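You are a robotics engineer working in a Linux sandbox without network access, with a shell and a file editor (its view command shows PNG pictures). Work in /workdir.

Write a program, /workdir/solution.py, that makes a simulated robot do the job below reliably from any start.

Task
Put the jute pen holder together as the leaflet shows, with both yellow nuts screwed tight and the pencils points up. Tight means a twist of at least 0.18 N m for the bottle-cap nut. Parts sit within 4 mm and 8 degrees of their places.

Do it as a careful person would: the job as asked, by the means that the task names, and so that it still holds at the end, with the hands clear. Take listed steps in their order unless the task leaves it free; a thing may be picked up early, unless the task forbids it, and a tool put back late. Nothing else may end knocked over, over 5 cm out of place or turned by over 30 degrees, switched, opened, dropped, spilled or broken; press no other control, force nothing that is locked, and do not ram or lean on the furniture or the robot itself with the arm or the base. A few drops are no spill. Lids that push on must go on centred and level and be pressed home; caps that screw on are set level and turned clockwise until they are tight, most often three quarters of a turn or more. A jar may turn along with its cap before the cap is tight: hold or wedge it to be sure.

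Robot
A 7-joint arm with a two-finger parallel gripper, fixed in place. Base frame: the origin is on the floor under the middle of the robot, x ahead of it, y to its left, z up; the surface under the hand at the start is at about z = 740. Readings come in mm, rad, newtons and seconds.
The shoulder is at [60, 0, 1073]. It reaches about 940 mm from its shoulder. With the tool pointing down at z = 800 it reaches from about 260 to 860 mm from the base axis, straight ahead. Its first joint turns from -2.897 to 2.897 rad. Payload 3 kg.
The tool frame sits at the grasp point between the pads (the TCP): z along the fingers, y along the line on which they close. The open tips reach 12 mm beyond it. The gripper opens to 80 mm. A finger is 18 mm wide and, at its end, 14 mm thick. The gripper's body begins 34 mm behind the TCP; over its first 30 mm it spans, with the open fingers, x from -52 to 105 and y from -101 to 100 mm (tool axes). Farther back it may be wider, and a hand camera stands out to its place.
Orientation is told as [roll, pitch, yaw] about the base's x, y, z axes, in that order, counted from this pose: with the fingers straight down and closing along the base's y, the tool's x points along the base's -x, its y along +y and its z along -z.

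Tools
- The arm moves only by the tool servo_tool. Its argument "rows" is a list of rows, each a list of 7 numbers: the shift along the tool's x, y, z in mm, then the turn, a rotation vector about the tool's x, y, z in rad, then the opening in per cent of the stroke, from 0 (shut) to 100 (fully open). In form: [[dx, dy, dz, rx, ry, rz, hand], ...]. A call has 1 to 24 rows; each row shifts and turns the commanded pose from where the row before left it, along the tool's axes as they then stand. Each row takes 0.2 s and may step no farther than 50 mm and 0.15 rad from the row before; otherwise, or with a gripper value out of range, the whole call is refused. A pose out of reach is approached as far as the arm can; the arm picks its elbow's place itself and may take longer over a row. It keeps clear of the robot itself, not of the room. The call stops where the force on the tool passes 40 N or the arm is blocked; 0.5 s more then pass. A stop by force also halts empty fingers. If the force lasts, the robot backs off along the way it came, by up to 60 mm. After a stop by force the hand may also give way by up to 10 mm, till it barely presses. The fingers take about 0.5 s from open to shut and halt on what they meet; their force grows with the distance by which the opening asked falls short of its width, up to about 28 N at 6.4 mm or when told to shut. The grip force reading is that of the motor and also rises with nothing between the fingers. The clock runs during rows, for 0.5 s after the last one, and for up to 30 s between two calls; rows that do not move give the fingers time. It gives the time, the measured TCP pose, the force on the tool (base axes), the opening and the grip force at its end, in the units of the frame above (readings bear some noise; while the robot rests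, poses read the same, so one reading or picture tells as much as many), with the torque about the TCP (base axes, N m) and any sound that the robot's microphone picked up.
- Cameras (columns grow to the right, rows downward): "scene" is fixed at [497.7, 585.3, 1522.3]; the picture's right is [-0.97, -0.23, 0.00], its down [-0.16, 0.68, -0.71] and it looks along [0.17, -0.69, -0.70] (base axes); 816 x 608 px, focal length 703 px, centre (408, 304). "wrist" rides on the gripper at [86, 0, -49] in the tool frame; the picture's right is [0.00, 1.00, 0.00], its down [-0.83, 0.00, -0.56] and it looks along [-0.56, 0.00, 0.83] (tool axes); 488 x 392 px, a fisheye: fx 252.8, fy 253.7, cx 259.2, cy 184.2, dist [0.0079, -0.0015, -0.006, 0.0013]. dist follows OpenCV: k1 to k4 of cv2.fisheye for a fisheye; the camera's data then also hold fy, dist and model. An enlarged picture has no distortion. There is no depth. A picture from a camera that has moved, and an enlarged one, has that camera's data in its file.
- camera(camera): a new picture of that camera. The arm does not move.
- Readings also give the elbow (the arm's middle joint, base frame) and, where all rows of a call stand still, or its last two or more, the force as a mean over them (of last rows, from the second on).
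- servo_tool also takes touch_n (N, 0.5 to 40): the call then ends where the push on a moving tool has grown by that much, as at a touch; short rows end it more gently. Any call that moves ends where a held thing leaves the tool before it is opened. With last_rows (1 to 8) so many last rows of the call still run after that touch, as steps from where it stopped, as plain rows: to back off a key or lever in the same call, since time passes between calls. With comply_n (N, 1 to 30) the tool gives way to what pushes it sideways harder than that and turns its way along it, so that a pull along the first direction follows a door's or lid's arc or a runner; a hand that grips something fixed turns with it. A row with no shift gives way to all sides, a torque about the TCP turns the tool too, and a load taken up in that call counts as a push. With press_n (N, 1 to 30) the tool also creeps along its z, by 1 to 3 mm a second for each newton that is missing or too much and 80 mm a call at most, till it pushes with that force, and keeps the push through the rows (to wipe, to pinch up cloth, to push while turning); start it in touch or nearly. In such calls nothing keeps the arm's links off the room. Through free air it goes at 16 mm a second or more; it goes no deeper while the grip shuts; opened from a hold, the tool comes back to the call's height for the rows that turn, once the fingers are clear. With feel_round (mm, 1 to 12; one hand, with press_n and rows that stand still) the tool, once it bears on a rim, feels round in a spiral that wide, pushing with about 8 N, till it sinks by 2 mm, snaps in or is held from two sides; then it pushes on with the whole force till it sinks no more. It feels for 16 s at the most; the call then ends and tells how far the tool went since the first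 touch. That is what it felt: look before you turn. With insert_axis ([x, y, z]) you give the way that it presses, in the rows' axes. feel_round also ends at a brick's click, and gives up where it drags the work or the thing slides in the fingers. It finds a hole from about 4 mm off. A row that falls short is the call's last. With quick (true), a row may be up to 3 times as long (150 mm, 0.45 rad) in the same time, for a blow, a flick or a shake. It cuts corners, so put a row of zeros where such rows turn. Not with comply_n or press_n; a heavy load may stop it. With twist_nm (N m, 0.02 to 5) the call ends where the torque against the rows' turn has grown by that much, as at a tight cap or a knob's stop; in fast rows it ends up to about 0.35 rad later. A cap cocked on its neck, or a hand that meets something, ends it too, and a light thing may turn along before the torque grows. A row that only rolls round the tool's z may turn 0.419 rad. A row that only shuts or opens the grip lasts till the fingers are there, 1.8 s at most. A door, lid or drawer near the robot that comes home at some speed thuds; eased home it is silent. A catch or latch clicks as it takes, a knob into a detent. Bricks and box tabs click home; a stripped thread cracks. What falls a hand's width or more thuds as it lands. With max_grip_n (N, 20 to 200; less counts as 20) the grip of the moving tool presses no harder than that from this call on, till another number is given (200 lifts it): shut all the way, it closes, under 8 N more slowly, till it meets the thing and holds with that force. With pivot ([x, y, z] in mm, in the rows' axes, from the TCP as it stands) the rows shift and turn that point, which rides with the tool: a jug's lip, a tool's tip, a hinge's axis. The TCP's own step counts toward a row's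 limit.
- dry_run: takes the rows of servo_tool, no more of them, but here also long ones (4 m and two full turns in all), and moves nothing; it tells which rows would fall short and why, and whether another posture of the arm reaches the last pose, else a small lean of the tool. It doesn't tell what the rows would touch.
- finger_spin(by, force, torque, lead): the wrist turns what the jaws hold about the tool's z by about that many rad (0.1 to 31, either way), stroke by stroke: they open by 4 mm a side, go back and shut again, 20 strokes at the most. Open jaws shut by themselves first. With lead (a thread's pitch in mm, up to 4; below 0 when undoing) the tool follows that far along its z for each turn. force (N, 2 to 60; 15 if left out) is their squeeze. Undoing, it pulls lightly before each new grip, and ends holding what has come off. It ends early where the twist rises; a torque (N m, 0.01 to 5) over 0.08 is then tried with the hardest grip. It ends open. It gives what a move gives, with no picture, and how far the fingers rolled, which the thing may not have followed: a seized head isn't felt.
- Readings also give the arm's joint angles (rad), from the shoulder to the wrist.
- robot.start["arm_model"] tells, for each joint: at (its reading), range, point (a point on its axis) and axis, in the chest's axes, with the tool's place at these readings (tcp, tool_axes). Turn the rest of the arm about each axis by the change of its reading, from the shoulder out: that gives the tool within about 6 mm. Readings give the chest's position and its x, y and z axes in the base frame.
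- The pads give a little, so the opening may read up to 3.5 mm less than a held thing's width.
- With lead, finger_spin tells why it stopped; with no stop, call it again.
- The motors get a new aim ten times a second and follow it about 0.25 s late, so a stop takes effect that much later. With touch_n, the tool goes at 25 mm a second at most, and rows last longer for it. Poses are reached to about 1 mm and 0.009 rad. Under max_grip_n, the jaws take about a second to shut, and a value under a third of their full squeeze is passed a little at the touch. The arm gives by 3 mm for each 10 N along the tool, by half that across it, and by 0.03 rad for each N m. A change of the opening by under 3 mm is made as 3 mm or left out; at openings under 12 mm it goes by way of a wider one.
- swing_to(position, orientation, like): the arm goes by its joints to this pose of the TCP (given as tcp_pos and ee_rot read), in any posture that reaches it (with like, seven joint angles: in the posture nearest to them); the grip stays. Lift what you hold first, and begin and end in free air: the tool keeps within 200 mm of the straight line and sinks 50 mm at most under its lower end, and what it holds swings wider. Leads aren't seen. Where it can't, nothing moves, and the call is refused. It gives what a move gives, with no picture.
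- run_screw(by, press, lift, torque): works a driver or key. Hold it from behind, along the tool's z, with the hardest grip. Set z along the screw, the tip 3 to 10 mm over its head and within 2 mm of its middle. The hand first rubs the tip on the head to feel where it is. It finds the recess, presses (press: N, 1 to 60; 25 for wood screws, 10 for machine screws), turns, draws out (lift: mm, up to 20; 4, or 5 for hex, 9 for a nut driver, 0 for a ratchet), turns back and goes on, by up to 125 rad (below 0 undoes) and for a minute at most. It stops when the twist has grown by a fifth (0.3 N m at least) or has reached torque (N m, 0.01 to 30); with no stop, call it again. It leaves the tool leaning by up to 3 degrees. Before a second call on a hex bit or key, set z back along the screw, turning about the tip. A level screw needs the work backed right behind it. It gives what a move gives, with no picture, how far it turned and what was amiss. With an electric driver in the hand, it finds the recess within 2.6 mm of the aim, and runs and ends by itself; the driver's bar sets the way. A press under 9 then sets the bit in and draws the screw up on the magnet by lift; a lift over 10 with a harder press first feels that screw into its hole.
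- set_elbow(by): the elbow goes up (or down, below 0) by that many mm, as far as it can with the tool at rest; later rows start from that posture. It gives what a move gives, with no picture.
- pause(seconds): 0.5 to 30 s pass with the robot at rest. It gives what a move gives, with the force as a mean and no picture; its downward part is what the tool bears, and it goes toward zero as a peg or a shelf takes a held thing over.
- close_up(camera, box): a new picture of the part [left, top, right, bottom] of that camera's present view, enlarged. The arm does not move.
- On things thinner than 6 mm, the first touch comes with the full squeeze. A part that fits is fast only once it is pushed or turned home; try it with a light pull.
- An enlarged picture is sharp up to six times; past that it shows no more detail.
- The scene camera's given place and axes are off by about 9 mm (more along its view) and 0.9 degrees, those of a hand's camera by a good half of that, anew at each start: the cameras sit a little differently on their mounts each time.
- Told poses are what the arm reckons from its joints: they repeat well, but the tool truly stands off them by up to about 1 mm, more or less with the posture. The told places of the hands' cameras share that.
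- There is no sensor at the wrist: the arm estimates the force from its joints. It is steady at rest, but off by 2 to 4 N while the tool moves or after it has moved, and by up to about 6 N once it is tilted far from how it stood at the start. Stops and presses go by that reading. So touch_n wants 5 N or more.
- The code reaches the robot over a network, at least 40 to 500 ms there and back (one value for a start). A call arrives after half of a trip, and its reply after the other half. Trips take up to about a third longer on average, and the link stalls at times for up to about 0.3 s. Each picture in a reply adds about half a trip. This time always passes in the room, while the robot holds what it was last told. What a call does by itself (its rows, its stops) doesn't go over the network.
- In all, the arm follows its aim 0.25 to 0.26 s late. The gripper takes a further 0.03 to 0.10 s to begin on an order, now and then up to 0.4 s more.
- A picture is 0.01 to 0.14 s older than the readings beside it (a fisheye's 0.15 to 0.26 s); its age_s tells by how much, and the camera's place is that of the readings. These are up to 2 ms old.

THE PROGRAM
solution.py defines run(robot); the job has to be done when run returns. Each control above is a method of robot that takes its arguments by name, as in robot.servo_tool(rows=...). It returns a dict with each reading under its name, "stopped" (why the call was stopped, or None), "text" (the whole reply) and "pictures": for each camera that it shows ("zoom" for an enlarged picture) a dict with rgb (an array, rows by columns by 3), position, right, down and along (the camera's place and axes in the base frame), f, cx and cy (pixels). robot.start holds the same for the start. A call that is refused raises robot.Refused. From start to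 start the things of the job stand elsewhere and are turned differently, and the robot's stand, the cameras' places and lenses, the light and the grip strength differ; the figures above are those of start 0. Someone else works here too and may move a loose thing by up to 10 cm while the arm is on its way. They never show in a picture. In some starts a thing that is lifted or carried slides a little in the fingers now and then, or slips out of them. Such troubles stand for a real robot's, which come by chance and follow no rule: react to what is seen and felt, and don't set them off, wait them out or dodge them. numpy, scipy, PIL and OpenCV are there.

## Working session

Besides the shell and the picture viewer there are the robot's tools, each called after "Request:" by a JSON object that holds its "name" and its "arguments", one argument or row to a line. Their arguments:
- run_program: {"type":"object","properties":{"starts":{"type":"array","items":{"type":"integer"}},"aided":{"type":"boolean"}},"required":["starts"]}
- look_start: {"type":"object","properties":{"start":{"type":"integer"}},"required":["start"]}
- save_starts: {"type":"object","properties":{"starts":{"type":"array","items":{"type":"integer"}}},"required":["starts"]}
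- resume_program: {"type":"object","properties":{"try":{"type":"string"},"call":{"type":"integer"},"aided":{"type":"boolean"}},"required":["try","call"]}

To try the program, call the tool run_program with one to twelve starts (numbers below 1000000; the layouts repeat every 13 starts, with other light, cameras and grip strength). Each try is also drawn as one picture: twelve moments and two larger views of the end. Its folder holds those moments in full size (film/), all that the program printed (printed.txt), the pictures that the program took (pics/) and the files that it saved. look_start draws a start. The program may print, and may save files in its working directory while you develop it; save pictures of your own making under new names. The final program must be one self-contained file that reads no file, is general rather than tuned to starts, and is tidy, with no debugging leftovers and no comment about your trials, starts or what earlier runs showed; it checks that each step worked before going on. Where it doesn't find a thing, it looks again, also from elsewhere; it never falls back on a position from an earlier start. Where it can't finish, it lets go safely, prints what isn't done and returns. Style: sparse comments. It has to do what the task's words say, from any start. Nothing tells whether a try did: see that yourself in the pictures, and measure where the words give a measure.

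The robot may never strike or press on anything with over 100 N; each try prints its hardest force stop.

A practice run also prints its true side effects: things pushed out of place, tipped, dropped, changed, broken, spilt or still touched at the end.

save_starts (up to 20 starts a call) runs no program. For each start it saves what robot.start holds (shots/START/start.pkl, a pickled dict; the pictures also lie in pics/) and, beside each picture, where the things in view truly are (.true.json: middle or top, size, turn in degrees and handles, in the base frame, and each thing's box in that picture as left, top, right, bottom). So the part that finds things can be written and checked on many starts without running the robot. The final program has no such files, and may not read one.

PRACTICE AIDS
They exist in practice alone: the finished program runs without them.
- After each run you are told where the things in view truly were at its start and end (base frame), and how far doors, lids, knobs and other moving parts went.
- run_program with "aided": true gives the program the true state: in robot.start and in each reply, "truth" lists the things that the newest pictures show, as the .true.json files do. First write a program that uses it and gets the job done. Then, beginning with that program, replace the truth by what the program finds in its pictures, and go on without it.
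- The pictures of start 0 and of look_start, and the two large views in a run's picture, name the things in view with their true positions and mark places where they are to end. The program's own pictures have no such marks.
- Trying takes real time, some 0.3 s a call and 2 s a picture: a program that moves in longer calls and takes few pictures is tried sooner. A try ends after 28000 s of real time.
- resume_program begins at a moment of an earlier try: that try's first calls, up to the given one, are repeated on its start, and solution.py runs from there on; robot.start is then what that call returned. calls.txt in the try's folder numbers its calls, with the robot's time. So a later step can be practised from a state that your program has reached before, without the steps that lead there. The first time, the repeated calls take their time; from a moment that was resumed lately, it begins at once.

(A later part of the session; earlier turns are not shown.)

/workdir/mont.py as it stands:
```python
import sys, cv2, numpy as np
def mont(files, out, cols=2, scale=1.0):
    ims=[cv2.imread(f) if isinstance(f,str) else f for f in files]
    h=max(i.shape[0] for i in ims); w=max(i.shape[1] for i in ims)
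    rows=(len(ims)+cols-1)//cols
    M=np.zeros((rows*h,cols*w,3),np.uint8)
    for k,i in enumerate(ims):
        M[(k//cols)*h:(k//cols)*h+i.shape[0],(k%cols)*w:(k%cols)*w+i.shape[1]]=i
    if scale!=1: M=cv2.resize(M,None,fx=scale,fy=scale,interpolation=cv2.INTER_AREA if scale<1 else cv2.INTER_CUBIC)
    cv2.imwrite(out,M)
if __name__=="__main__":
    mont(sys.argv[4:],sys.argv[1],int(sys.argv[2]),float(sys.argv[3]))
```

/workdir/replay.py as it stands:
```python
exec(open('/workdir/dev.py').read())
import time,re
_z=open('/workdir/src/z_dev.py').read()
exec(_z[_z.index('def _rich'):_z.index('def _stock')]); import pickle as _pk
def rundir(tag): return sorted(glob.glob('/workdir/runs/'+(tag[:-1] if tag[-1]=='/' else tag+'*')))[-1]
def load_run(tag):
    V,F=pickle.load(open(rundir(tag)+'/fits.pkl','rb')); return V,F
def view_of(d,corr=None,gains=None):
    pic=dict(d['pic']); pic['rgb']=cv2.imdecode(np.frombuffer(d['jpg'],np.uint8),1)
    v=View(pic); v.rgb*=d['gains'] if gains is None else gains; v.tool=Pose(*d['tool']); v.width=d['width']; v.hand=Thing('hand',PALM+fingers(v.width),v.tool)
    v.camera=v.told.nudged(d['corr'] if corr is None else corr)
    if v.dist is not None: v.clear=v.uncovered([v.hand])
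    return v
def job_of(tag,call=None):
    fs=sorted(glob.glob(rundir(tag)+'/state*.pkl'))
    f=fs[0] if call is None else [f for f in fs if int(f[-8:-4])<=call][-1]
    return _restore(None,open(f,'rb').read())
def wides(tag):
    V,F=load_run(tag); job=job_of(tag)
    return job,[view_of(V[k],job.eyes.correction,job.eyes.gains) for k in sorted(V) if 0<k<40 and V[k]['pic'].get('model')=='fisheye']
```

View /workdir/runs/040_start411/film.png

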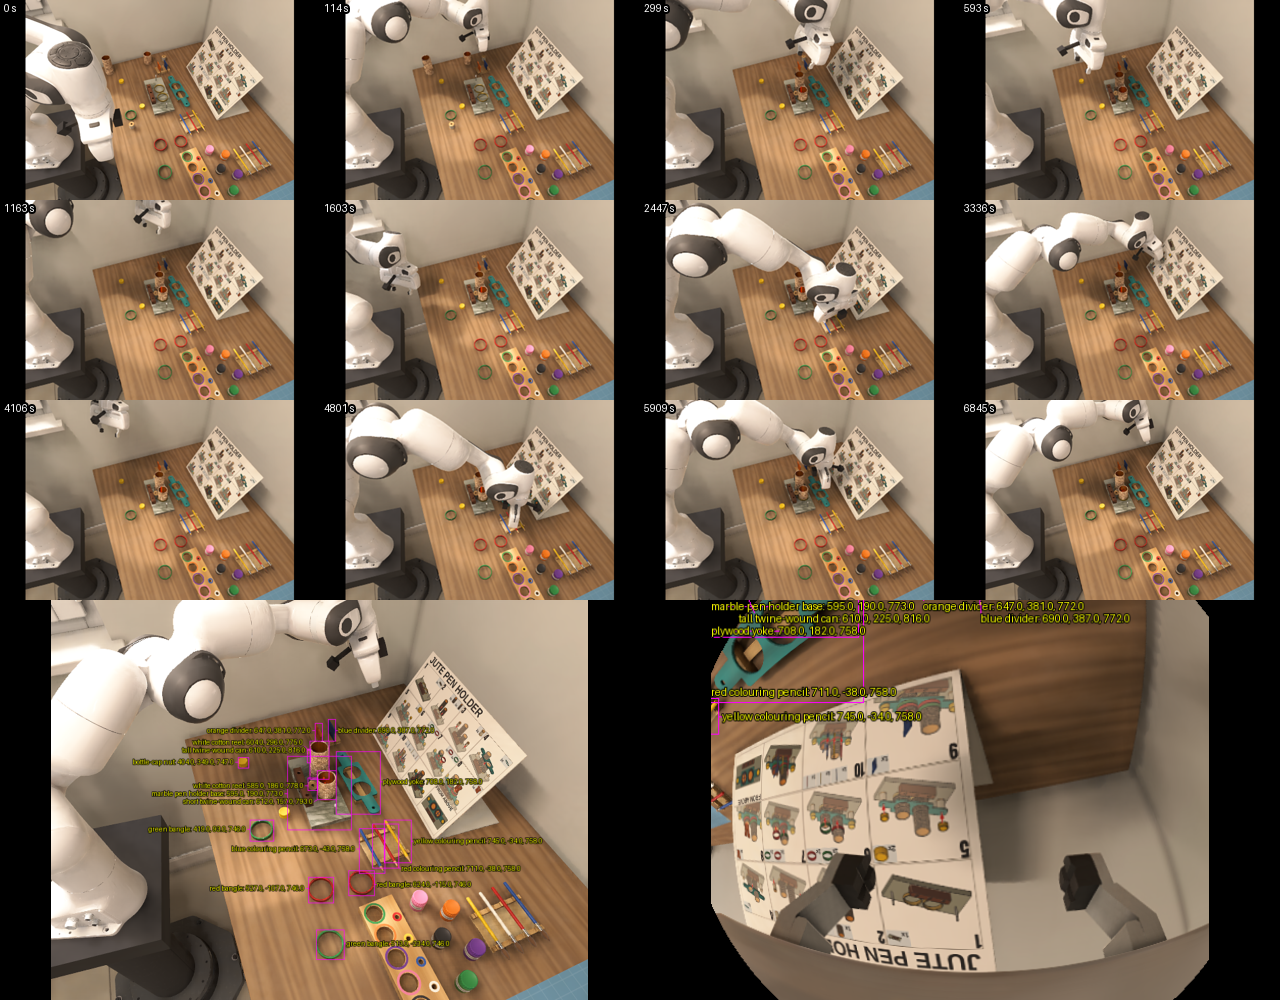

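```bash
cd /workdir && cp solution.py final_v1.py && ls runs/040_start411 | head && ls runs/040_start411/pics | wc -l && ls runs/040_start411/pics | head -5 && sed -n 1,3p runs/040_start411/calls.txt | cut -c1-200; cat src/j_scout.py
```

```text
calls.txt
film
film.png
pics
printed.txt
solution.py
1458
000_scene.json
000_scene.png
000_wrist.json
000_wrist.png
005_wrist.json
1 4.5 s swing_to
2 5.5 s servo_tool
3 6.8 s servo_tool


# ---------------------------------------------------------------- finding things

LYING = rot(EY * 90 * DEG)
KIT = {"yoke": 1, "base": 1, "tall can": 1, "short can": 1, "orange divider": 1, "blue divider": 1,
       "blue pencil": 1, "red pencil": 1, "yellow pencil": 1, "red bangle": 2, "green bangle": 2, "nut": 2, "reel": 2}
RACK_MATES = ("blue divider", "red pencil", "yellow pencil")
# places to look down on, in the frame of the yoke on its cradle
OVERVIEWS = ((20, -300), (-220, -300), (-220, -40), (30, -60), (290, 0), (270, -280))


def rests(kind):
    """How a part may lie over the table's origin, with the turns to try: as laid out, then as fallen."""
    half, full, one = np.arange(0, 180, 6) * DEG, np.arange(0, 360, 8) * DEG, [0.0]
    if kind.endswith("pencil"):
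        return [(Pose((-PENCIL / 2, 0, z), LYING), np.arange(0, 180, 4) * DEG) for z in (18, 3.5)]
    if kind.endswith("divider"):
        return [(Pose(EZ * 4), half[::2]), (Pose((0, DIVIDER / 2, 2), rot(EX * 90 * DEG)), full)]
    if kind.endswith("can"):
        return [(Pose(), one), (Pose((-(TALL if kind == "tall can" else SHORT) / 2, 0, 25), LYING), full)]
    return {"yoke": [(Pose(EZ * 16), half), (Pose(), half)], "base": [(Pose(), full)],
            "reel": [(Pose(), one), (Pose((-REEL / 2, 0, 13.5), LYING), half[::2])],
            "nut": [(Pose(), one), (Pose((-NUT / 2, 0, 15), LYING), half[::2]), (Pose(EZ * NUT, DOWN), one)]
            }.get(kind, [(Pose(), one)])


def middle(thing):
    points = np.vstack([solid.cloud for solid in thing.solids if solid.paint])
    return thing.pose((points.min(0) + points.max(0)) / 2)


def look_alike_turns(kind):
    """Turns of a part that hardly change its silhouette."""
    if kind.endswith("divider"):
        return [EY * angle for angle in ROUND[::9]]
    return [EX * angle for angle in TWOFOLD[:1 + kind.endswith(("pencil", "can", "nut"))]]


def turned_over(thing):
    centre = Pose(middle(thing), thing.pose.R)
    return thing.at(centre * Pose(R=rot(EY * np.pi)) * centre.inv() * thing.pose)


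def right_way_up(thing):
    return turned_over(thing) if thing.pose.R[2, 2] < 0 and len(look_alike_turns(thing.kind)) == 1 else thing


def telltale(thing, views):
    """Speaks for a pose where a pencil's cone is lighter than its surroundings, or a nut's top alone is yellow."""
    scores = []
    for view in views:
        sight = unit(middle(thing) - view.camera.p)
        if thing.kind.endswith("pencil"):
            cone = thing.pose([(0, 0, z) for z in (118.5, 120.5, 122.5, 124.5)])
            side = unit(np.cross(thing.pose.R[:, 2], sight))
            left, centre, right = (view.sample(view.project(cone + side * k)[None]).mean() + 10 for k in (-7, 0, 7))
            scores.append(np.clip(np.log(2 * centre / (left + right)), -0.15, 0.15))
        elif thing.kind == "nut" and abs(sight @ thing.pose.R[:, 2]) > 0.2:
            top = sight @ thing.pose.R[:, 2] < 0
            face = thing.pose([(8 * np.cos(angle), 8 * np.sin(angle), NUT * top) for angle in ROUND])
            yellow = likeness(view.sample(view.project(face)[None]), "yellow").mean()
            scores.append(0.3 * (yellow if top else 1 - yellow) - 0.3)
    return np.mean(scores or 0)


def match(thing, views, frame, sigma, others, trials=None, reaches=(2.5, 1.2, 0.8), step=1.5):
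    """The thing shifted and turned about a frame to fit the views, and how much of its outline fits."""
    relative = frame.inv() * thing.pose
    sights = [Sight(view, thing, lambda x, view=view: (view.camera, frame.nudged(x) * relative),
                    [view.hand, *others], step) for view in views]
    x, share = fit(sights, sigma, trials, reaches)
    return thing.at(frame.nudged(x) * relative), share


class Scout:
    """Finds the parts and keeps the world up to date."""

    def __init__(self, arm, eyes, mover, world):
        self.arm, self.eyes, self.mover, self.world = arm, eyes, mover, world
        self.frame = self.confirmed = None
        self.sure = 0.58    # the share of an outline that has to fit
        self.searches = 0   # how often the missing part has been looked for

    def settle(self, thing, views, reach, *without, height=0.7, extra=()):
        """Fits a resting thing within reach (mm) of where it is thought to be."""
        centre = middle(thing)
        turns = thing.pose.lean > 0.3 or thing.kind in ("base", "yoke") or thing.kind.endswith("divider")
        turn = reach / np.linalg.norm(thing.points() - centre, axis=1).max() * 0.7 if turns else 1e-4
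        trials = grid(6, i0=(reach, reach / 8), i1=(reach, reach / 8), i5=(turn * turns, turn / 5))
        fine = views[0].dist is None
        return match(thing, views, Pose(centre), (reach, reach, height, 1e-3, 1e-3, turn),
                     [*self.world.around(centre, thing, *without), *extra], trials,
                     (2.5, 1.2, 0.8) if fine else (4, 3), 1.5 if fine and thing.kind != "base" else 3)

    def overview(self, spot):
        """A wide picture from well above the leaflet."""
        kin, world = self.arm.kin, self.world
        sky, outline = world.skyline(), self.mover.outline()
        for shift, tilt in itertools.product((0, 50, 100, 150), (-20, -8, 4, 16)):
            pose = self.eyes.looking_at(spot, tool_axes(kin.azimuth(spot), tilt * DEG), 400)
            pose = self.mover.inward(pose.up(max(0, world.table + 295 - pose.p[2])), None, shift)[0]
            joints = kin.posture(pose) if kin.slack(pose) > 15 and sky.room(pose(outline)) > 10 else None
            if joints is not None and world.arm_room(kin.limbs(joints)) > 10 and not world.ill_luck(pose):
                self.mover.travel(pose, joints, 80)
                return [self.eyes.wide()]
        return []

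    def first_sight(self):
        """Roughly where the yoke is, from the first pictures or else from a look round."""
        kin, table = self.arm.kin, self.world.table
        pictures = self.arm.robot.start["pictures"]
        scene = View(pictures["scene"])
        scene.clear = np.ones(scene.rgb.shape[:2], bool)
        views = [scene, self.eyes.wrist(pictures["wrist"])]
        heading, yoke = kin.azimuth(self.arm.pose.p), part("yoke", Pose(EZ * 16))
        for turn in (0, 35, -35, 70, -70, 0):
            found = [Chart([v], table, kin.shoulder, 950).find(yoke, np.arange(18) * 10 * DEG, 1)[0] for v in views]
            score, pose = max(found, key=lambda pair: pair[0], default=(0, None))
            if score > 0.25:
                return pose
            views = self.overview(flat(*kin.shoulder[:2], table, heading + turn * DEG)(EX * 480))
        raise Setback("the kit is not to be seen")

    def set_frame(self, yoke):
        frame = flat(*yoke.p[:2], self.world.table, yoke.yaw)
        self.frame = frame.turned(np.pi, frame.p) if frame.inv()(self.arm.kin.shoulder)[1] > 0 else frame
        self.world.middle = self.frame((0, -230, 0))

    def calibrate_on_fingers(self, views):
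        eyes = self.eyes
        eyes.correction, _ = fit([self.finger_sight(view) for view in views], [5, 5, 5, 0.003, 0.003, 0.003],
                                 grid(6, i0=(9, 0.75), i1=(9, 0.75), i2=(9, 1.5)), (1.5, 0.8))

    @staticmethod
    def finger_sight(view):
        return Sight(view, Thing("fingers", fingers(view.width, True), view.tool),
                     lambda x: (view.told.nudged(x[:6]), view.tool), step=1.0)

    def finger_views(self, opening):
        self.arm.grip(opening)
        return [self.eyes.zoom(self.arm.pose((0, side * (opening / 2 + 7), 2)), 17) for side in SIDES]

    def calibrate_on_base(self, finger_views):
        """The camera's mounting and the table's height, from the base as seen from all sides."""
        world, base, views = self.world, self.world.base, []
        for turn, tilt in ((0, -20), (0, 18), (70, 0), (-70, 0), (160, 0)):
            self.mover.vantage(base.pose([(u, 0, 25) for u in (-100, 0, 100)]), 245, turn, tilt, base)
            views += [self.eyes.zoom(base.pose((u, 0, 25)), 80) for u in (-65, 65)]
        sights = [Sight(view, base, lambda x, view=view: (view.told.nudged(x[:6]), base.pose.nudged(x[6:])),
                        [view.hand, *world.around(base.pose.p, base)], 3) for view in views]
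        sigma = [5, 5, 5, 0.012, 0.012, 0.012, 10, 10, 10, 1e-3, 1e-3, 0.05]
        x, _ = fit(sights, sigma, None, (8, 5, 2.5), np.r_[self.eyes.correction, np.zeros(6)])
        x, share = fit(sights + [self.finger_sight(view) for view in finger_views], sigma, None, (1.5, 1, 0.8), x)
        if share < 0.5:
            raise Setback("the base does not look the same from all sides")
        self.eyes.correction = x[:6]
        world.table += x[8]

    def chart(self, views, centre, reach, *without):
        chart = Chart(views, self.world.table, centre, reach)
        for thing in self.world.things(*without):
            if thing.solids[0].paint:
                chart.explain(thing)
        return chart

    def known(self, thing):
        return any(other.kind == thing.kind and np.linalg.norm(middle(other) - middle(thing)) < 11
                   for other in self.world.loose + self.world.fitted)

    def merit(self, score, thing, share, near):
        """How likely a fit is to be the part. Look-alikes lie among the clutter at the bench's outskirts."""
        world, centre = self.world, middle(thing)
        if self.known(thing):
            return 0
        others = [] if thing.kind == "base" else world.around(centre, *world.fixed)
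        overlap = -min([0] + [thing.distance(other.points()).min() + 3 for other in others])
        away = min(np.linalg.norm(centre - near), 300) + 4 * max(np.linalg.norm(centre - world.middle) - 400, 0)
        cluttered = (np.linalg.norm(world.clutter - centre[:2], axis=1) < 15).any()
        return 0.7 * score + 1.4 * share - away / 1500 - 0.4 * cluttered - min(0.1 * overlap, 0.4)

    def candidates(self, chart, kind, ways, near, count):
        """Where things of a kind may rest on the table, with their merits, the likeliest first."""
        found = []
        for rest, yaws in ways:
            for score, pose in chart.find(part(kind, rest), yaws, count):
                if score > 0.15:
                    thing, share = self.settle(part(kind, pose), chart.views, 12, height=0.01)
                    found.append((self.merit(score, thing, share, near), thing))
        return sorted(found, key=lambda pair: -pair[0])

    def leaning(self, kind, views, centre, reach):
        """Scores, fits and shares of a part that may lie on other things or lean against them."""
        others, fine = self.world.things(), views[0].dist is None
        found = tumble(part(kind, Pose()), views, others, np.r_[centre[:2], self.world.table], reach, 3)
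        for score, pose in found:
            thing = part(kind, pose)
            centre = middle(thing)
            attitudes = [pose.R @ rot(turn) for turn in look_alike_turns(kind)] if fine else [pose.R]
            if fine and pose is found[0][1] and kind in ("nut", "reel", "short can"):
                attitudes += [np.eye(3), *(rot(EZ * yaw) @ LYING for yaw in ROUND[::4])]
            for attitude in attitudes:
                guess = thing.at(Pose(centre, attitude @ pose.R.T) * pose.moved(-centre))
                seen, share = match(guess, views, Pose(centre), (5, 5, 5, 0.15, 0.15, 0.15), self.world.around(centre),
                                    None, (6, 4, 2.5, 1.2, 0.8) if fine else (5, 4, 3), 2)
                yield score, right_way_up(seen), share

    def take_stock(self, views, kinds):
        """Fills the world with the likeliest things of these kinds."""
        world = self.world
        world.base, world.loose, world.fixed, world.clutter = None, [], [], np.zeros((0, 2))
        chart = self.chart(views, self.frame((0, -120, 0)), 560)
        for kind in kinds:
            for _ in range(KIT[kind]):
                near = middle(world.loose[-1]) if kind in RACK_MATES and world.loose else world.middle
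                found = self.candidates(chart, kind, rests(kind)[:1], near, 7 if kind == "reel" else 3)
                if found and found[0][0] > 0.5:
                    thing = found[0][1]
                    chart.explain(thing)
                    if kind == "base":
                        world.base = thing
                    else:
                        world.loose.append(thing)
                    if kind == "yoke":
                        self.set_frame(thing.pose)
                        world.fixed = [part("cradle", self.frame), self.find_leaflet(views)]
                        chart.explain(world.fixed[-1])
        if not world.base or not world.fixed:
            raise Setback("the base or the yoke is not to be seen")
        self.map_table(chart)

    def find_leaflet(self, views):
        trials = grid(6, i0=(24, 6), i1=(45, 3), i5=(0.24, 0.015))
        fits = [match(part("leaflet", guess), views, guess, (80, 80, 0.01, 1e-3, 1e-3, 0.3), [], trials, (8, 4, 3), 5)
                for guess in (self.frame * Pose((u, 100, 0)) for u in range(-175, 176, 35))]
        return max(fits, key=lambda pair: pair[1])[0]

    def map_table(self, chart):
        """The wall at the table's far side, the bare wood, and whatever else lies there."""
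        world, frame = self.world, self.frame
        wood, seen = chart.layer("wood", 0)
        places = np.stack([chart.x, chart.y, np.full(wood.shape, world.table)], -1)
        u, v, _ = np.moveaxis(frame.inv()(places), -1, 0)
        side = -np.sign(frame.inv()(self.arm.kin.shoulder)[0])

        def edge(outward, band):
            for reach in range(300, 560, 4):
                strip = band & (np.abs(outward - reach - 12) < 12) & (seen > 0.5)
                if strip.sum() > 50 and wood[strip].mean() < 0.15:
                    return reach
            return 560

        far, front = edge(side * u, np.abs(v + 170) < 170), edge(-v, np.abs(u) < 250)
        wall = box((side * (far + 20), side * (far + 60)), (-1000, 500), (0, 700))
        sill = box((side * (far - 50), side * (far + 20)), (-1000, -front), (270, 350))
        world.walls = [Thing("wall", [wall, sill], frame)]
        top = (side * u < far - 10) & (-v < front - 10) & (v < 220) & (seen > 0.5)
        odd = ndimage.binary_opening(top & ((wood < 0.25) | (chart.layer("beech", 24)[0] > 0.4)), iterations=2)
        world.clutter = places[odd][::3, :2]
        world.unclutter(*world.things())
        world.bare = places[ndimage.binary_erosion(top, iterations=26) & (wood > 0.5)][::17, :2]

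    def examine_racks(self):
        """A closer look at the pencils and the dividers, which also tells where their racks are."""
        world = self.world
        for name, rack, turn in (("pencil", "pencil rack", 0), ("divider", "divider rack", -35)):
            things = [thing for thing in world.loose if thing.kind.endswith(name)]
            if things:
                points = np.vstack([thing.points()[::40] for thing in things])
                self.mover.vantage(points, 230, turn, 0, *things)
                view = self.eyes.zoom(points, 25)
                for thing in things:
                    thing.pose = self.recognise(thing, [view], 12)[0].pose
                centre = np.median([thing.pose(EZ * 64.5 * (name == "pencil")) for thing in things], 0)
                world.fixed.append(part(rack, flat(*centre[:2], world.table, self.frame.yaw)))
                world.unclutter(world.fixed[-1])

    def recognise(self, thing, views, reach):
        """Fits a loose thing in close-ups; a long one may lie either way round."""
        guesses = [thing, turned_over(thing)] if thing.kind == "nut" and telltale(thing, views) < -0.15 else [thing]
        if thing.pose.lean > 0.3 and thing.kind.endswith(("pencil", "can", "divider")):
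            guesses = [way.at(way.pose.moved(thing.pose.R[:, 2] * shift))
                       for way in (thing, turned_over(thing)) for shift in (0, -14, 14)]
        seen, share = max((self.settle(guess, views, reach, thing) for guess in guesses),
                          key=lambda pair: pair[1] + telltale(pair[0], views))
        for angle in ROUND[::6] if share < 0.75 else ():
            guess = seen.at(thing.pose.moved(rot(EZ * angle) @ EX * 2 * reach))
            other, better = self.settle(guess, views, reach, thing)
            if better > share + 0.1:
                seen, share = other, better
        return seen, share

    def revisit(self, thing, sure):
        """The thing as a close-up shows it, or None. One just measured from two sides needs less proof."""
        views, fresh = [self.eyes.zoom(thing.points()[::20], 22)], thing is self.confirmed
        seen, share = self.settle(thing, views, 4) if fresh else self.recognise(thing, views, 10)
        self.confirmed = None
        return seen if share > (0.35 if fresh else sure) else None

    def face(self, thing, turn):
        """Goes to look at the place where a thing may be."""
        self.world.loose.append(thing)
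        try:
            self.mover.vantage(thing.points()[::20], 180, turn, 0, thing)
        finally:
            self.world.loose.pop()

    def confirm(self, guesses):
        """Looks at a place from two sides; takes the part into the world if it is there."""
        world, seen, views = self.world, guesses[0], []
        for turn in (-50, 50):
            try:
                self.face(seen, turn + 60 * (self.searches - 1))
            except Setback:
                continue
            views.append(self.eyes.zoom(seen.points()[::20], 30))
        if not views:
            return False
        level = [guess for guess in guesses if np.sin(2 * guess.pose.lean) < 0.02]
        fits = [(*self.recognise(guess, views, 14), 0) for guess in level]
        if not any(share > 0.8 for _, share, _ in fits):
            fits += [(thing, share, 0.06) for _, thing, share in self.leaning(seen.kind, views, middle(seen), 70)]
        seen, share, freedom = max(fits, key=lambda fit: fit[1] - fit[2] + telltale(fit[0], views))
        if share - freedom < self.sure or self.known(seen):
            return False
        world.loose.append(seen)
        world.unclutter(seen)
        self.confirmed = seen
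        return True

    def suspects(self, kind, views, spot, near):
        """Where a missing part may be, the likeliest first: on the table, on the slab, or anyhow."""
        base, raised = self.world.base, [(rest.up(SLAB), yaws) for rest, yaws in rests(kind)]
        ranked = self.candidates(self.chart(views, base.pose.p, 150, base), kind, raised, near, 3)
        ranked = [pair for pair in ranked if np.isfinite(cast([base], middle(pair[1]) + EZ * 99, -EZ[None])[0])]
        ranked += self.candidates(self.chart(views, spot, 330), kind, rests(kind), near, 5)
        ranked += [(self.merit(*fit, near) - 0.3, fit[1]) for fit in self.leaning(kind, views, spot, 200)]
        return [thing for merit, thing in sorted(ranked, key=lambda pair: -pair[0]) if merit > 0.7 / self.searches]

    def search(self, kind, near):
        """Looks for a missing part from more and more places."""
        near = np.r_[near[:2], self.world.table]
        spots = sorted((self.frame((u, v, 0)) for u, v in OVERVIEWS), key=lambda spot: np.linalg.norm(spot - near))
        aside = rot(EZ * self.arm.kin.azimuth(near)) @ EY * 70
        self.searches += 1
        views, tried = self.overview(near - aside), []
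        for spot in (near + aside, *spots):
            views += self.overview(spot)
            found = views and self.suspects(kind, views[-3:], spot, near)
            for _ in range(3):
                found = [thing for thing in found if all(np.linalg.norm(middle(thing) - p) > 20 for p in tried)]
                if found:
                    tried.append(middle(found[0]))
                    if self.confirm([thing for thing in found if np.linalg.norm(middle(thing) - tried[-1]) < 45]):
                        self.searches = 0
                        return
        raise Setback(f"the {kind} is not to be found")

    def find_base(self):
        world = self.world
        views = self.overview(world.base.pose.p)
        chart = self.chart(views, world.base.pose.p, 280, world.base, *world.fitted)
        found = views and self.candidates(chart, "base", rests("base"), world.base.pose.p, 2)
        if not found:
            raise Setback("the base is not to be found")
        world.move_base(found[0][1].pose)
        points = world.base.points()[::100]
        self.mover.vantage(points, 245, 0, 0, world.base, *world.fitted)
        self.locate_base(self.eyes.zoom(points, 20), 14)

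    def locate_base(self, view, reach, *extra):
        """Refines the base's place; tells whether it was seen."""
        seen, share = self.settle(self.world.base, [view], reach, extra=extra)
        if share > 0.35:
            self.world.move_base(flat(*seen.pose.p[:2], self.world.table, seen.pose.yaw))
        return share > 0.35

    def survey(self):
        world, eyes = self.world, self.eyes
        self.set_frame(self.first_sight())
        views = [view for u, v in OVERVIEWS for view in self.overview(self.frame((u, v, 0)))]
        gains = white_balance(views, self.frame(grid(3, i0=(350, 7), i1=(250, 7)) - EY * 200))
        eyes.gains = eyes.gains * gains
        for view in views:
            view.rgb *= gains
        finger_views = self.finger_views(80) + self.finger_views(30)
        self.calibrate_on_fingers(finger_views)
        self.take_stock([eyes.correct(view) for view in views], list(KIT)[:4])
        self.calibrate_on_base(finger_views)
        self.take_stock([eyes.correct(view) for view in views], KIT)
        self.examine_racks()
```

```bash
cd /workdir && ls runs/040_start411/pics | grep png | awk -F_ '{print $1+0, $2}' | sort -n | awk '$1>100 && $1<260 {printf "%s:%s ", $1, substr($2,1,1)}'; echo; sed -n 125,175p runs/040_start411/calls.txt | tr '\n' ';'; cat mock.py | head -60; cat im2.py
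```

```text
102:z 108:z 121:z 123:z 127:z 133:z 138:z 155:w 157:w 159:w 164:w 168:w 171:w 176:w 180:w 183:w 185:w 189:z 195:z 200:z 206:z 210:z 216:z 221:w 226:z 230:z 234:w 239:z 244:z 249:z 253:z 257:w 
125 222.0 s servo_tool;126 223.1 s servo_tool;127 224.4 s servo_tool;128 226.2 s swing_to;129 227.1 s servo_tool;130 228.4 s servo_tool;131 228.6 s camera;132 231.1 s servo_tool;133 231.4 s camera;134 238.2 s servo_tool;135 238.4 s camera;136 247.4 s swing_to;137 248.3 s servo_tool;138 249.7 s servo_tool;139 249.9 s camera;140 258.0 s swing_to;141 258.9 s servo_tool;142 260.3 s servo_tool;143 260.5 s camera;144 269.1 s servo_tool;145 269.4 s camera;146 277.5 s swing_to;147 278.5 s servo_tool;148 279.8 s servo_tool;149 280.0 s camera;150 287.5 s swing_to;151 288.5 s servo_tool;152 289.8 s servo_tool;153 290.0 s camera;154 298.7 s servo_tool;155 298.9 s camera;156 301.4 s servo_tool;157 301.7 s camera;158 308.1 s swing_to;159 309.0 s servo_tool;160 310.3 s servo_tool;161 310.5 s close_up;162 312.1 s servo_tool;163 315.2 s swing_to;164 316.2 s servo_tool;165 317.7 s servo_tool;166 317.9 s close_up;167 324.3 s servo_tool;168 326.8 s swing_to;169 327.8 s servo_tool;170 329.1 s servo_tool;171 329.3 s close_up;172 330.8 s servo_tool;173 333.2 s swing_to;174 334.2 s servo_tool;175 335.5 s servo_tool;exec(open('/workdir/replay.py').read())
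class Mock:
    class Refused(Exception): pass
    def __init__(s,job):
        s.job=job; s.pose=job.arm.pose; s.q=job.arm.joints; s.w=job.arm.width; s.obj=None; s.tz=0; s.n=0
        job.arm.robot=job.eyes.robot=s
    def rd(s):
        q=s.job.arm.kin.solve(s.pose,s.q); s.q=s.q if q is None else q; s.n+=1
        g=s.obj is not None and s.w<s.obj
        return {'tcp_pos':s.pose.p.tolist(),'ee_rot':Rotation.from_matrix(s.pose.R@DOWN).as_euler('xyz').tolist(),'joint angles':list(s.q),'grip_width':s.obj if g else s.w,'grasp_force':28*g,'stopped':None,'force':[0,0,0],'torque':[0,0,s.tz*g],'text':''}
    def servo_tool(s,rows,**k):
        assert 1<=len(rows)<=24
        for r in rows:
            assert np.linalg.norm(r[:3])<=50 and np.linalg.norm(r[3:6])<=0.15 and 0<=r[6]<=100
            s.pose=s.pose.nudged(np.array(r)); s.w=r[6]*.8
        return s.rd()
    def swing_to(s,position,orientation,like):
        s.pose=reading_pose(dict(tcp_pos=position,ee_rot=orientation)); s.q=np.array(like); return s.rd()
import sys,glob,cv2
sys.path.insert(0,'/workdir')
from mont import mont
n=int(sys.argv[1]); k=float(sys.argv[2]); fs=[]
for a in sys.argv[3:]:
    if 'start' in a: d='/workdir/runs/'+a; continue
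    al=sorted(glob.glob(d+'/f[0-9]*.jpg'))
    if a[0]=='p': fs+=glob.glob(d+f'/pics/{int(a[1:]):03d}_*.png')
    elif '-' in a:
        lo,hi=map(int,a.split('-')); fs+=[f for f in al if lo<=int(f[-8:-4])<=hi]
    else: fs.append([f for f in al if int(f[-8:-4])<=int(a)][-1])
mont([cv2.resize(cv2.imread(f),(488,488)) for f in fs],'/workdir/v/a.png',n,k)
```

```bash
cd /workdir && cat src/d_parts.py src/g_chart.py src/g_world.py
```

```text
# ---------------------------------------------------------------- the kit and the hand (mm)

SIDES = (-1, 1)
SLAB, BLOCK_TOP, COLLAR_TOP, STUD_TOP = 18, 46, 30, 66
ROW, CAN_X, STUD_X, HOLE_Y, HOLE_X = 16, 33, 105, -41, 42
TALL, SHORT, REEL, YOKE, NUT, BANGLE, DIVIDER, EARS, PENCIL = 117, 70, 34, 5, 15, 12, 56, 16, 135


def countersunk(at):
    return disc(5.5, (BLOCK_TOP - 1.25, BLOCK_TOP), "block", at), disc(4.35, (SLAB + 2, BLOCK_TOP - 1.25), "hole", at)


def can(height):
    """Hollow only as far down as there is light enough to see."""
    return [disc(24.9, (1.5, height - 0.8), "twine", holes=[disc(21.1, (height - 14, height - 0.8), "copper")])]


def divider(paint, slot_up):
    thick, middle, top = (-1.9, 1.9), DIVIDER / 2, DIVIDER
    solids = [box((s * 2.5, s * 19.7), thick, (0, top - EARS), paint) for s in SIDES]
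    solids += [box((s * 2.5, s * 25), thick, (top - EARS, top), paint) for s in SIDES]
    return solids + [box((-2.6, 2.6), thick, (0, middle) if slot_up else (middle, top), paint)]


def pencil(paint):
    """Its z runs from the butt to the point."""
    cone = [disc(3.2 - 0.56 * i, (116.5 + 3 * i, 119.5 + 3 * i), "cedar") for i in range(4)]
    return [disc(3.5, (0, 116.5), paint), *cone, disc(0.7, (128.5, PENCIL))]


SHAPES = {
    "base": [
        box((-124.7, 124.7), (-54.8, 54.8), (2.6, SLAB), "marble"),
        box((-61.9, 61.9), (HOLE_Y - 10.8, HOLE_Y + 10.8), (SLAB, BLOCK_TOP), "block",
            [hole for i in (-1, 0, 1) for hole in countersunk((i * HOLE_X, HOLE_Y))]),
        *(tube(29.25, 26.4, (SLAB, COLLAR_TOP - 1.3), "brass", (s * CAN_X, ROW)) for s in SIDES),
        *(disc(2.95, (SLAB, STUD_TOP - 0.8), "steel", (s * STUD_X, ROW)) for s in SIDES)],
    "tall can": can(TALL),
    "short can": can(SHORT),
    "reel": [disc(13.4, (0.2, 3.6), "beech"),
             disc(12.7, (3.6, REEL - 3.8), "thread", holes=[disc(3.6, (5, REEL - 3.8), "hole")]),
             disc(13.4, (REEL - 3.8, REEL - 0.3), "beech", holes=[disc(3.6, (0, REEL - 0.3), "hole")])],
    "yoke": [box((-66, 66), (-34.1, 34.1), (0.8, 4.2), "teal",
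                 [disc(26.35, (0.8, 4.2), "teal", (s * CAN_X, 0)) for s in SIDES]),
             *(box((s * 66, s * 121), (-16.1, 16.1), (0.8, 4.2), "teal",
                   [disc(4.1, (0.8, 4.2), "teal", (s * STUD_X, 0))]) for s in SIDES)],
    "nut": [disc(14.95, (0.3, NUT - 0.8), "yellow"), disc(14.7, (0.29, 0.3), "rim"),
            disc(13.1, (0.28, 0.29), "insert"), disc(3.2, (0.27, 0.28), "hole")],
    "red bangle": [tube(29.85, 26.3, (0.9, BANGLE - 1.1), "red")],
    "green bangle": [tube(29.85, 26.3, (0.9, BANGLE - 1.1), "green")],
    "orange divider": divider("orange", True),
    "blue divider": divider("blue", False),
    "leaflet": [Solid(False, Pose(R=rot(EX * -28.5 * DEG)) * Pose((0, 1, 150)), (211, 1, 150), "paper"),
                box((-211, 211), (150, 230), (0, 120))],
    "cradle": [*(box((s * 55, s * 65), (-34, 34), (0, 16)) for s in SIDES), box((-55, 55), (-7, 7), (0, 6))],
    "divider rack": [box((-30, 30), (-41, 41), (0, 17))],
    "pencil rack": [box((-43, 43), (-51, 51), (0, 4)),
                    *(box((s * 33, s * 43), (-51, 51), (4, 14.5)) for s in SIDES)],
    **{paint + " pencil": pencil(paint) for paint in ("red", "yellow", "blue")},
}


def part(kind, pose):
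    return Thing(kind, SHAPES[kind], pose)


def fingers(opening, painted=False):
    pad, side = ("pad", "finger") if painted else ("", "")
    solids = []
    for s in SIDES:
        y = opening / 2
        solids += [box((-8.5, 8.5), (s * y, s * (y + 9.8)), (-5.5, 10.2), pad),
                   box((-8.5, 8.5), (s * (y + 9.8), s * (y + 14.8)), (-5.5, 10.2), side),
                   box((-10.5, 10.5), (s * (y + 8), s * (y + 20)), (-16, -4.5)),
                   box((-11, 11), (s * (y + 10), s * (y + 26)), (-36, -16))]
    return solids


PALM = [box((-20, 20), (-101, 101), (-50, -34)), box((-25, 25), (-103, 101), (-80, -50)),
        box((-31, 31), (-104, 101), (-112, -80)), box((-52, -28), (-17, 17), (-85, -44))]
CAMERA = [Solid(False, Pose((87, 0, -64), rot(EY * -34 * DEG)), (13, 13, 13), ""),
          Solid(False, Pose((54, 0, -82), rot(EY * -24 * DEG)), (28, 6, 6), "")]
HAND = [*PALM, *CAMERA, disc(45, (-175, -108)), box((-22, 22), (-100, 96), (-152, -112))]


# ---------------------------------------------------------------- searching the table

CELL = 2.5
MARKS = ("teal", "green", "red", "yellow", "orange", "blue", "brass", "block", "marble", "copper",
         "hole", "beech", "thread", "insert")
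# paints that stand out by their brightness, and the size in pixels of the surroundings they are compared with
SHADES = {"hole": 5, "beech": 14, "insert": 14, "twine": 25}
DETAILS = {"", "hole", "cedar", "rim", "insert"}


def mark(view, paint):
    like = likeness(view.rgb, paint) if paint in PAINTS else 1
    if paint in SHADES:
        light = np.log(view.rgb.sum(-1) + 20)
        light -= cv2.GaussianBlur(light, (0, 0), SHADES[paint] * (4 if view.dist is None else 1))
        like = like * (soft((-0.25 - light) / 0.1) if paint in DARK else soft((light - 0.1) / 0.08))
    return like.astype(np.float32)


def stencil(thing):
    """For each of a thing's paints: its height and where it shows from above."""
    reach = max(np.abs(thing.pose(s.edges(EZ, 10)[0])[:, :2]).max() for s in thing.solids) * 1.15 + 14
    axis = np.arange(-int(reach / CELL), int(reach / CELL) + 1) * CELL
    x, y = np.meshgrid(axis, axis)
    eye = EZ * 2e4
    rays = unit(np.column_stack([x.ravel(), y.ravel(), 0 * x.ravel()]) - eye)
    paints = cast([thing], eye, rays)[1]
    filled = [Solid(s.round, s.pose, s.half, "") for s in thing.solids]
    heights = eye[2] + rays[:, 2] * cast([Thing("", filled, thing.pose)], eye, rays)[0]
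    marks = [paint for paint in MARKS if (paints == paint).sum() > 3] or ["twine"]
    return [(paint, round(np.median(heights[paints == paint])), (paints == paint).reshape(x.shape)) for paint in marks]


class Chart:
    """Wide views laid on level planes, to look for things by their paints."""

    def __init__(self, views, table, centre, reach):
        self.views, self.table = views, table
        axis = np.arange(-reach, reach, CELL)
        self.x, self.y = np.meshgrid(centre[0] + axis, centre[1] + axis)
        self.masks = [view.clear.astype(np.float32) for view in views]
        self.places = {}

    def explain(self, thing):
        """Leaves out the pixels that show this thing."""
        for view, mask in zip(self.views, self.masks):
            mask *= view.uncovered([thing], 0)

    def samples(self, paint, height):
        if height not in self.places:
            points = np.stack([self.x, self.y, np.full(self.x.shape, self.table + height)], -1)
            self.places[height] = [view.project(points).astype(np.float32) for view in self.views]
        for view, mask, uv in zip(self.views, self.masks, self.places[height]):
            yield view.sample(uv, mark(view, paint)), view.sample(uv, mask) * view.inside(uv)

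    def layer(self, paint, height):
        likes, seen = map(np.array, zip(*self.samples(paint, height)))
        count = seen.sum(0)
        return (likes * seen).sum(0) / (count + 0.3), count / (count + 0.3)

    def find(self, thing, yaws, count):
        """The likeliest poses, with scores, of a thing that rests on the table as given."""
        layers = [(*self.layer(paint, height), mask) for paint, height, mask in stencil(thing)]
        best, turn = np.full(self.x.shape, -1.0), np.zeros(self.x.shape)
        for yaw in yaws:
            score = 0
            for like, seen, mask in layers:
                spin = cv2.getRotationMatrix2D((len(mask) // 2,) * 2, -yaw / DEG, 1)
                inner = cv2.warpAffine(mask.astype(np.float32), spin, mask.shape)
                away = ndimage.distance_transform_edt(inner < 0.5) * CELL
                outer = ((away > 4) & (away < 11)).astype(np.float32)
                shown = np.maximum(cv2.filter2D(seen, -1, inner / inner.sum()), 0.6)
                score = score + cv2.filter2D(like, -1, inner / inner.sum() - outer / outer.sum()) / shown
            better = score > best
            best[better], turn[better] = score[better], yaw
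        found = []
        for _ in range(count):
            at = np.unravel_index(best.argmax(), best.shape)
            found.append((best[at] / len(layers), flat(self.x[at], self.y[at], self.table, turn[at]) * thing.pose))
            best[np.hypot(self.x - self.x[at], self.y - self.y[at]) < 26] = -1
        return found


class Silhouette:
    """Where a view shows a part's paints that the known things do not account for."""

    ALIKE = {"red": "copper", "orange": "copper", "copper": "red", "yellow": "brass", "thread": "marble"}

    def __init__(self, view, thing, others):
        paints = {shape.paint for solid in thing.solids for shape in (solid, *solid.holes)} - DETAILS
        depth, known = view.render([view.hand, *others])
        doubtful = np.isin(known, ["paper", *paints, *(self.ALIKE.get(paint, paint) for paint in paints)])
        self.depth, doubtful = (cv2.resize(image.astype(np.float32), view.rgb.shape[1::-1])
                                for image in (np.minimum(depth, 1e3), ndimage.binary_dilation(doubtful)))
        like = np.max([mark(view, paint) for paint in paints], 0) * (1 - 0.65 * doubtful)
        self.view, self.like = view, 0.85 * like + 0.15 * cv2.GaussianBlur(like, (0, 0), view.f[0] / 60)

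    def score(self, points):
        uv = self.view.project(points)
        hidden = self.view.sample(uv, self.depth) < np.linalg.norm(points - self.view.camera.p, axis=-1) - 3
        return np.where(hidden | ~self.view.inside(uv), 0.3, self.view.sample(uv, self.like))


def tumble(thing, views, others, centre, reach, count):
    """The likeliest poses, with scores, of a part that may lean any way above a place on the table."""
    rng = np.random.default_rng(len(views))
    silhouettes = [Silhouette(view, thing, others) for view in views]
    points = rng.permutation(np.vstack([s.cloud for s in thing.solids if s.paint not in DETAILS]))[:70]
    pivot = points.mean(0)

    def score(places):
        return np.mean([s.score(places) for s in silhouettes], 0) * (places[..., 2] > centre[2] - 2)

    def rate(turns, places):
        return score((points - pivot) @ turns.transpose(0, 2, 1) + places[:, None]).mean(1)

    seeds = centre + rng.uniform((-reach, -reach, 0), (reach, reach, 160), (600, 600, 3))
    seeds = seeds.reshape(-1, 3)[np.argsort(-score(seeds).ravel())[:500]]
    turns = Rotation.from_quat(rng.normal(size=(6000, 4))).as_matrix()
    places = rng.choice(seeds, len(turns)) - np.einsum("nij,nj->ni", turns, rng.choice(points - pivot, len(turns)))
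    scores = rate(turns, places)
    for size in np.geomspace(700, 150, 70):
        keep = np.argsort(-scores)[:int(size)]
        turns, places, scores = turns[keep], places[keep], scores[keep]
        steps = rng.normal(size=(len(keep), 6)) * rng.uniform(0, size / 700, (len(keep), 1))
        tried = Rotation.from_rotvec(0.3 * steps[:, :3]).as_matrix() @ turns, places + 9 * steps[:, 3:]
        rated = rate(*tried)
        better = rated > scores
        turns[better], places[better], scores[better] = tried[0][better], tried[1][better], rated[better]
    found = []
    for _ in range(count):
        i = scores.argmax()
        found.append((scores[i], Pose(places[i] - turns[i] @ pivot, turns[i])))
        scores[(np.linalg.norm(places - places[i], axis=1) < 15) & (np.abs(turns[:, :, 2] @ turns[i, :, 2]) > 0.96)] = 0
    return found


# ---------------------------------------------------------------- what stands where

class Skyline:
    """How high things stand at and near each place."""

    def __init__(self, points, table, walls):
        self.walls = walls
        heights = np.full((400, 400), float(table))
        np.maximum.at(heights, self.cells(points), points[:, 2])
        self.heights = ndimage.maximum_filter(heights, 7)

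    @staticmethod
    def cells(points):
        return tuple(np.clip(points[:, :2] // 6 + 200, 0, 399).astype(int).T)

    def headroom(self, points):
        return (points[:, 2] - self.heights[self.cells(points)]).min()

    def room(self, points):
        return min([self.headroom(points)] + [wall.distance(points).min() - 8 for wall in self.walls])


class World:
    def __init__(self, table):
        self.table = table
        self.base, self.middle = None, np.array([450.0, 0.0, table])
        self.loose, self.fitted, self.fixed, self.walls = [], [], [], []
        self.clutter = self.bare = np.zeros((0, 2))
        self.mishaps = []

    def things(self, *without):
        everything = [self.base, *self.fitted, *self.loose, *self.fixed]
        return [thing for thing in everything if thing and thing not in without]

    def mounted(self, kind):
        return next((thing for thing in (self.base, *self.fitted) if thing.kind == kind), None)

    def around(self, point, *without):
        return [thing for thing in self.things(*without) if thing.distance(point) < 130]

    def move_base(self, pose):
        shift = pose * self.base.pose.inv()
        for thing in (self.base, *self.fitted):
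            thing.pose = shift * thing.pose

    def unclutter(self, *things):
        """What has been recognised is no longer clutter."""
        places = np.column_stack([self.clutter, np.full(len(self.clutter), self.table)])
        self.clutter = self.clutter[np.min([thing.distance(places) for thing in things], 0) > 16]

    def obstacles(self, point, *without, reach=300):
        """Points of what surely stands near a point, and of how low and how high unknown things may stand."""
        layers = [np.column_stack([self.clutter, np.full(len(self.clutter), self.table + h)]) for h in (24, 53)]
        things = [thing for thing in self.things(*without) + self.walls if thing not in without]
        known = np.vstack([np.zeros((0, 3)), *(thing.points() for thing in things)])
        return [p[np.linalg.norm(p[:, :2] - point[:2], axis=1) < reach] for p in (known, *layers)]

    def skyline(self, *without):
        points = np.vstack(self.obstacles(np.zeros(3), *self.walls, *without, reach=np.inf))
        return Skyline(points, self.table, self.walls)

    def arm_room(self, limbs):
        """How far the arm keeps from whatever stands tall."""
        tall = [thing for thing in self.things() if thing.kind.endswith(("leaflet", "can", "pencil"))
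                and thing.pose.lean < 1]
        return min([100] + [thing.distance(limbs).min() - ARM_RADIUS for thing in self.walls + tall])

    def ill_luck(self, tool):
        """How often the hand has been blocked on its way to about this pose."""
        return sum(np.linalg.norm((tool.p - other.p)[:2]) < 25 and angle_between(tool, other) < 0.25
                   for other in self.mishaps)

    def hidden(self, eye, points, *without):
        """The share of these points that other things hide."""
        away = np.reshape(points, (-1, 3)) - eye
        return np.mean(cast(self.things(*without), eye, unit(away))[0] < np.linalg.norm(away, axis=1) - 3)

    def free_spot(self, thing, shoulder):
        """A bare place on the table that is easy to reach and has room for the thing."""
        near, needed = thing.pose.p, 160 if thing.kind == "yoke" else 105
        taken = np.vstack(self.obstacles(near, thing, reach=np.inf))[:, :2]
        places = np.column_stack([self.bare, np.full(len(self.bare), self.table)])
        room = np.min([cKDTree(taken).query(self.bare)[0], *(wall.distance(places) - 110 for wall in self.walls)], 0)
        radius = np.linalg.norm(self.bare - shoulder[:2], axis=1)
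        cost = np.linalg.norm(self.bare - near[:2], axis=1) + 5 * np.maximum(np.abs(radius - 550) - 120, 0)
        return places[(cost + 0.5 * np.maximum(needed - room, 0) ** 2).argmin()]
```

```bash
cd /workdir && python im2.py 3 1.0 040_start411 p127 p133 p138 p155 p157 p159 p164 p168 p171; cat runs/040_start411/pics/155_wrist.json | head -c 600; sed -n 100,125p runs/040_start411/calls.txt | tr '\n' ';'
```

```text
{"position": [544.5, 104.1, 1134.8], "right": [-0.213, 0.9771, 0.0002], "down": [0.9468, 0.2063, 0.247], "along": [0.2412, 0.0528, -0.969], "f": 252.8, "cx": 259.2, "cy": 184.2, "fy": 253.7, "dist": [0.0079, -0.0015, -0.006, 0.0013], "model": "fisheye", "age_s": 0.219}100 182.7 s servo_tool;101 182.9 s close_up;102 185.4 s servo_tool;103 185.7 s close_up;104 187.7 s servo_tool;105 189.1 s servo_tool;106 191.4 s servo_tool;107 191.6 s close_up;108 193.8 s servo_tool;109 195.1 s servo_tool;110 196.4 s servo_tool;111 197.9 s servo_tool;112 198.2 s close_up;113 203.6 s swing_to;114 204.6 s servo_tool;115 206.3 s servo_tool;116 206.5 s close_up;117 208.2 s servo_tool;118 211.3 s servo_tool;119 212.7 s servo_tool;120 214.2 s servo_tool;121 215.9 s servo_tool;122 217.8 s servo_tool;123 219.9 s swing_to;124 221.1 s servo_tool;125 222.0 s servo_tool;
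```

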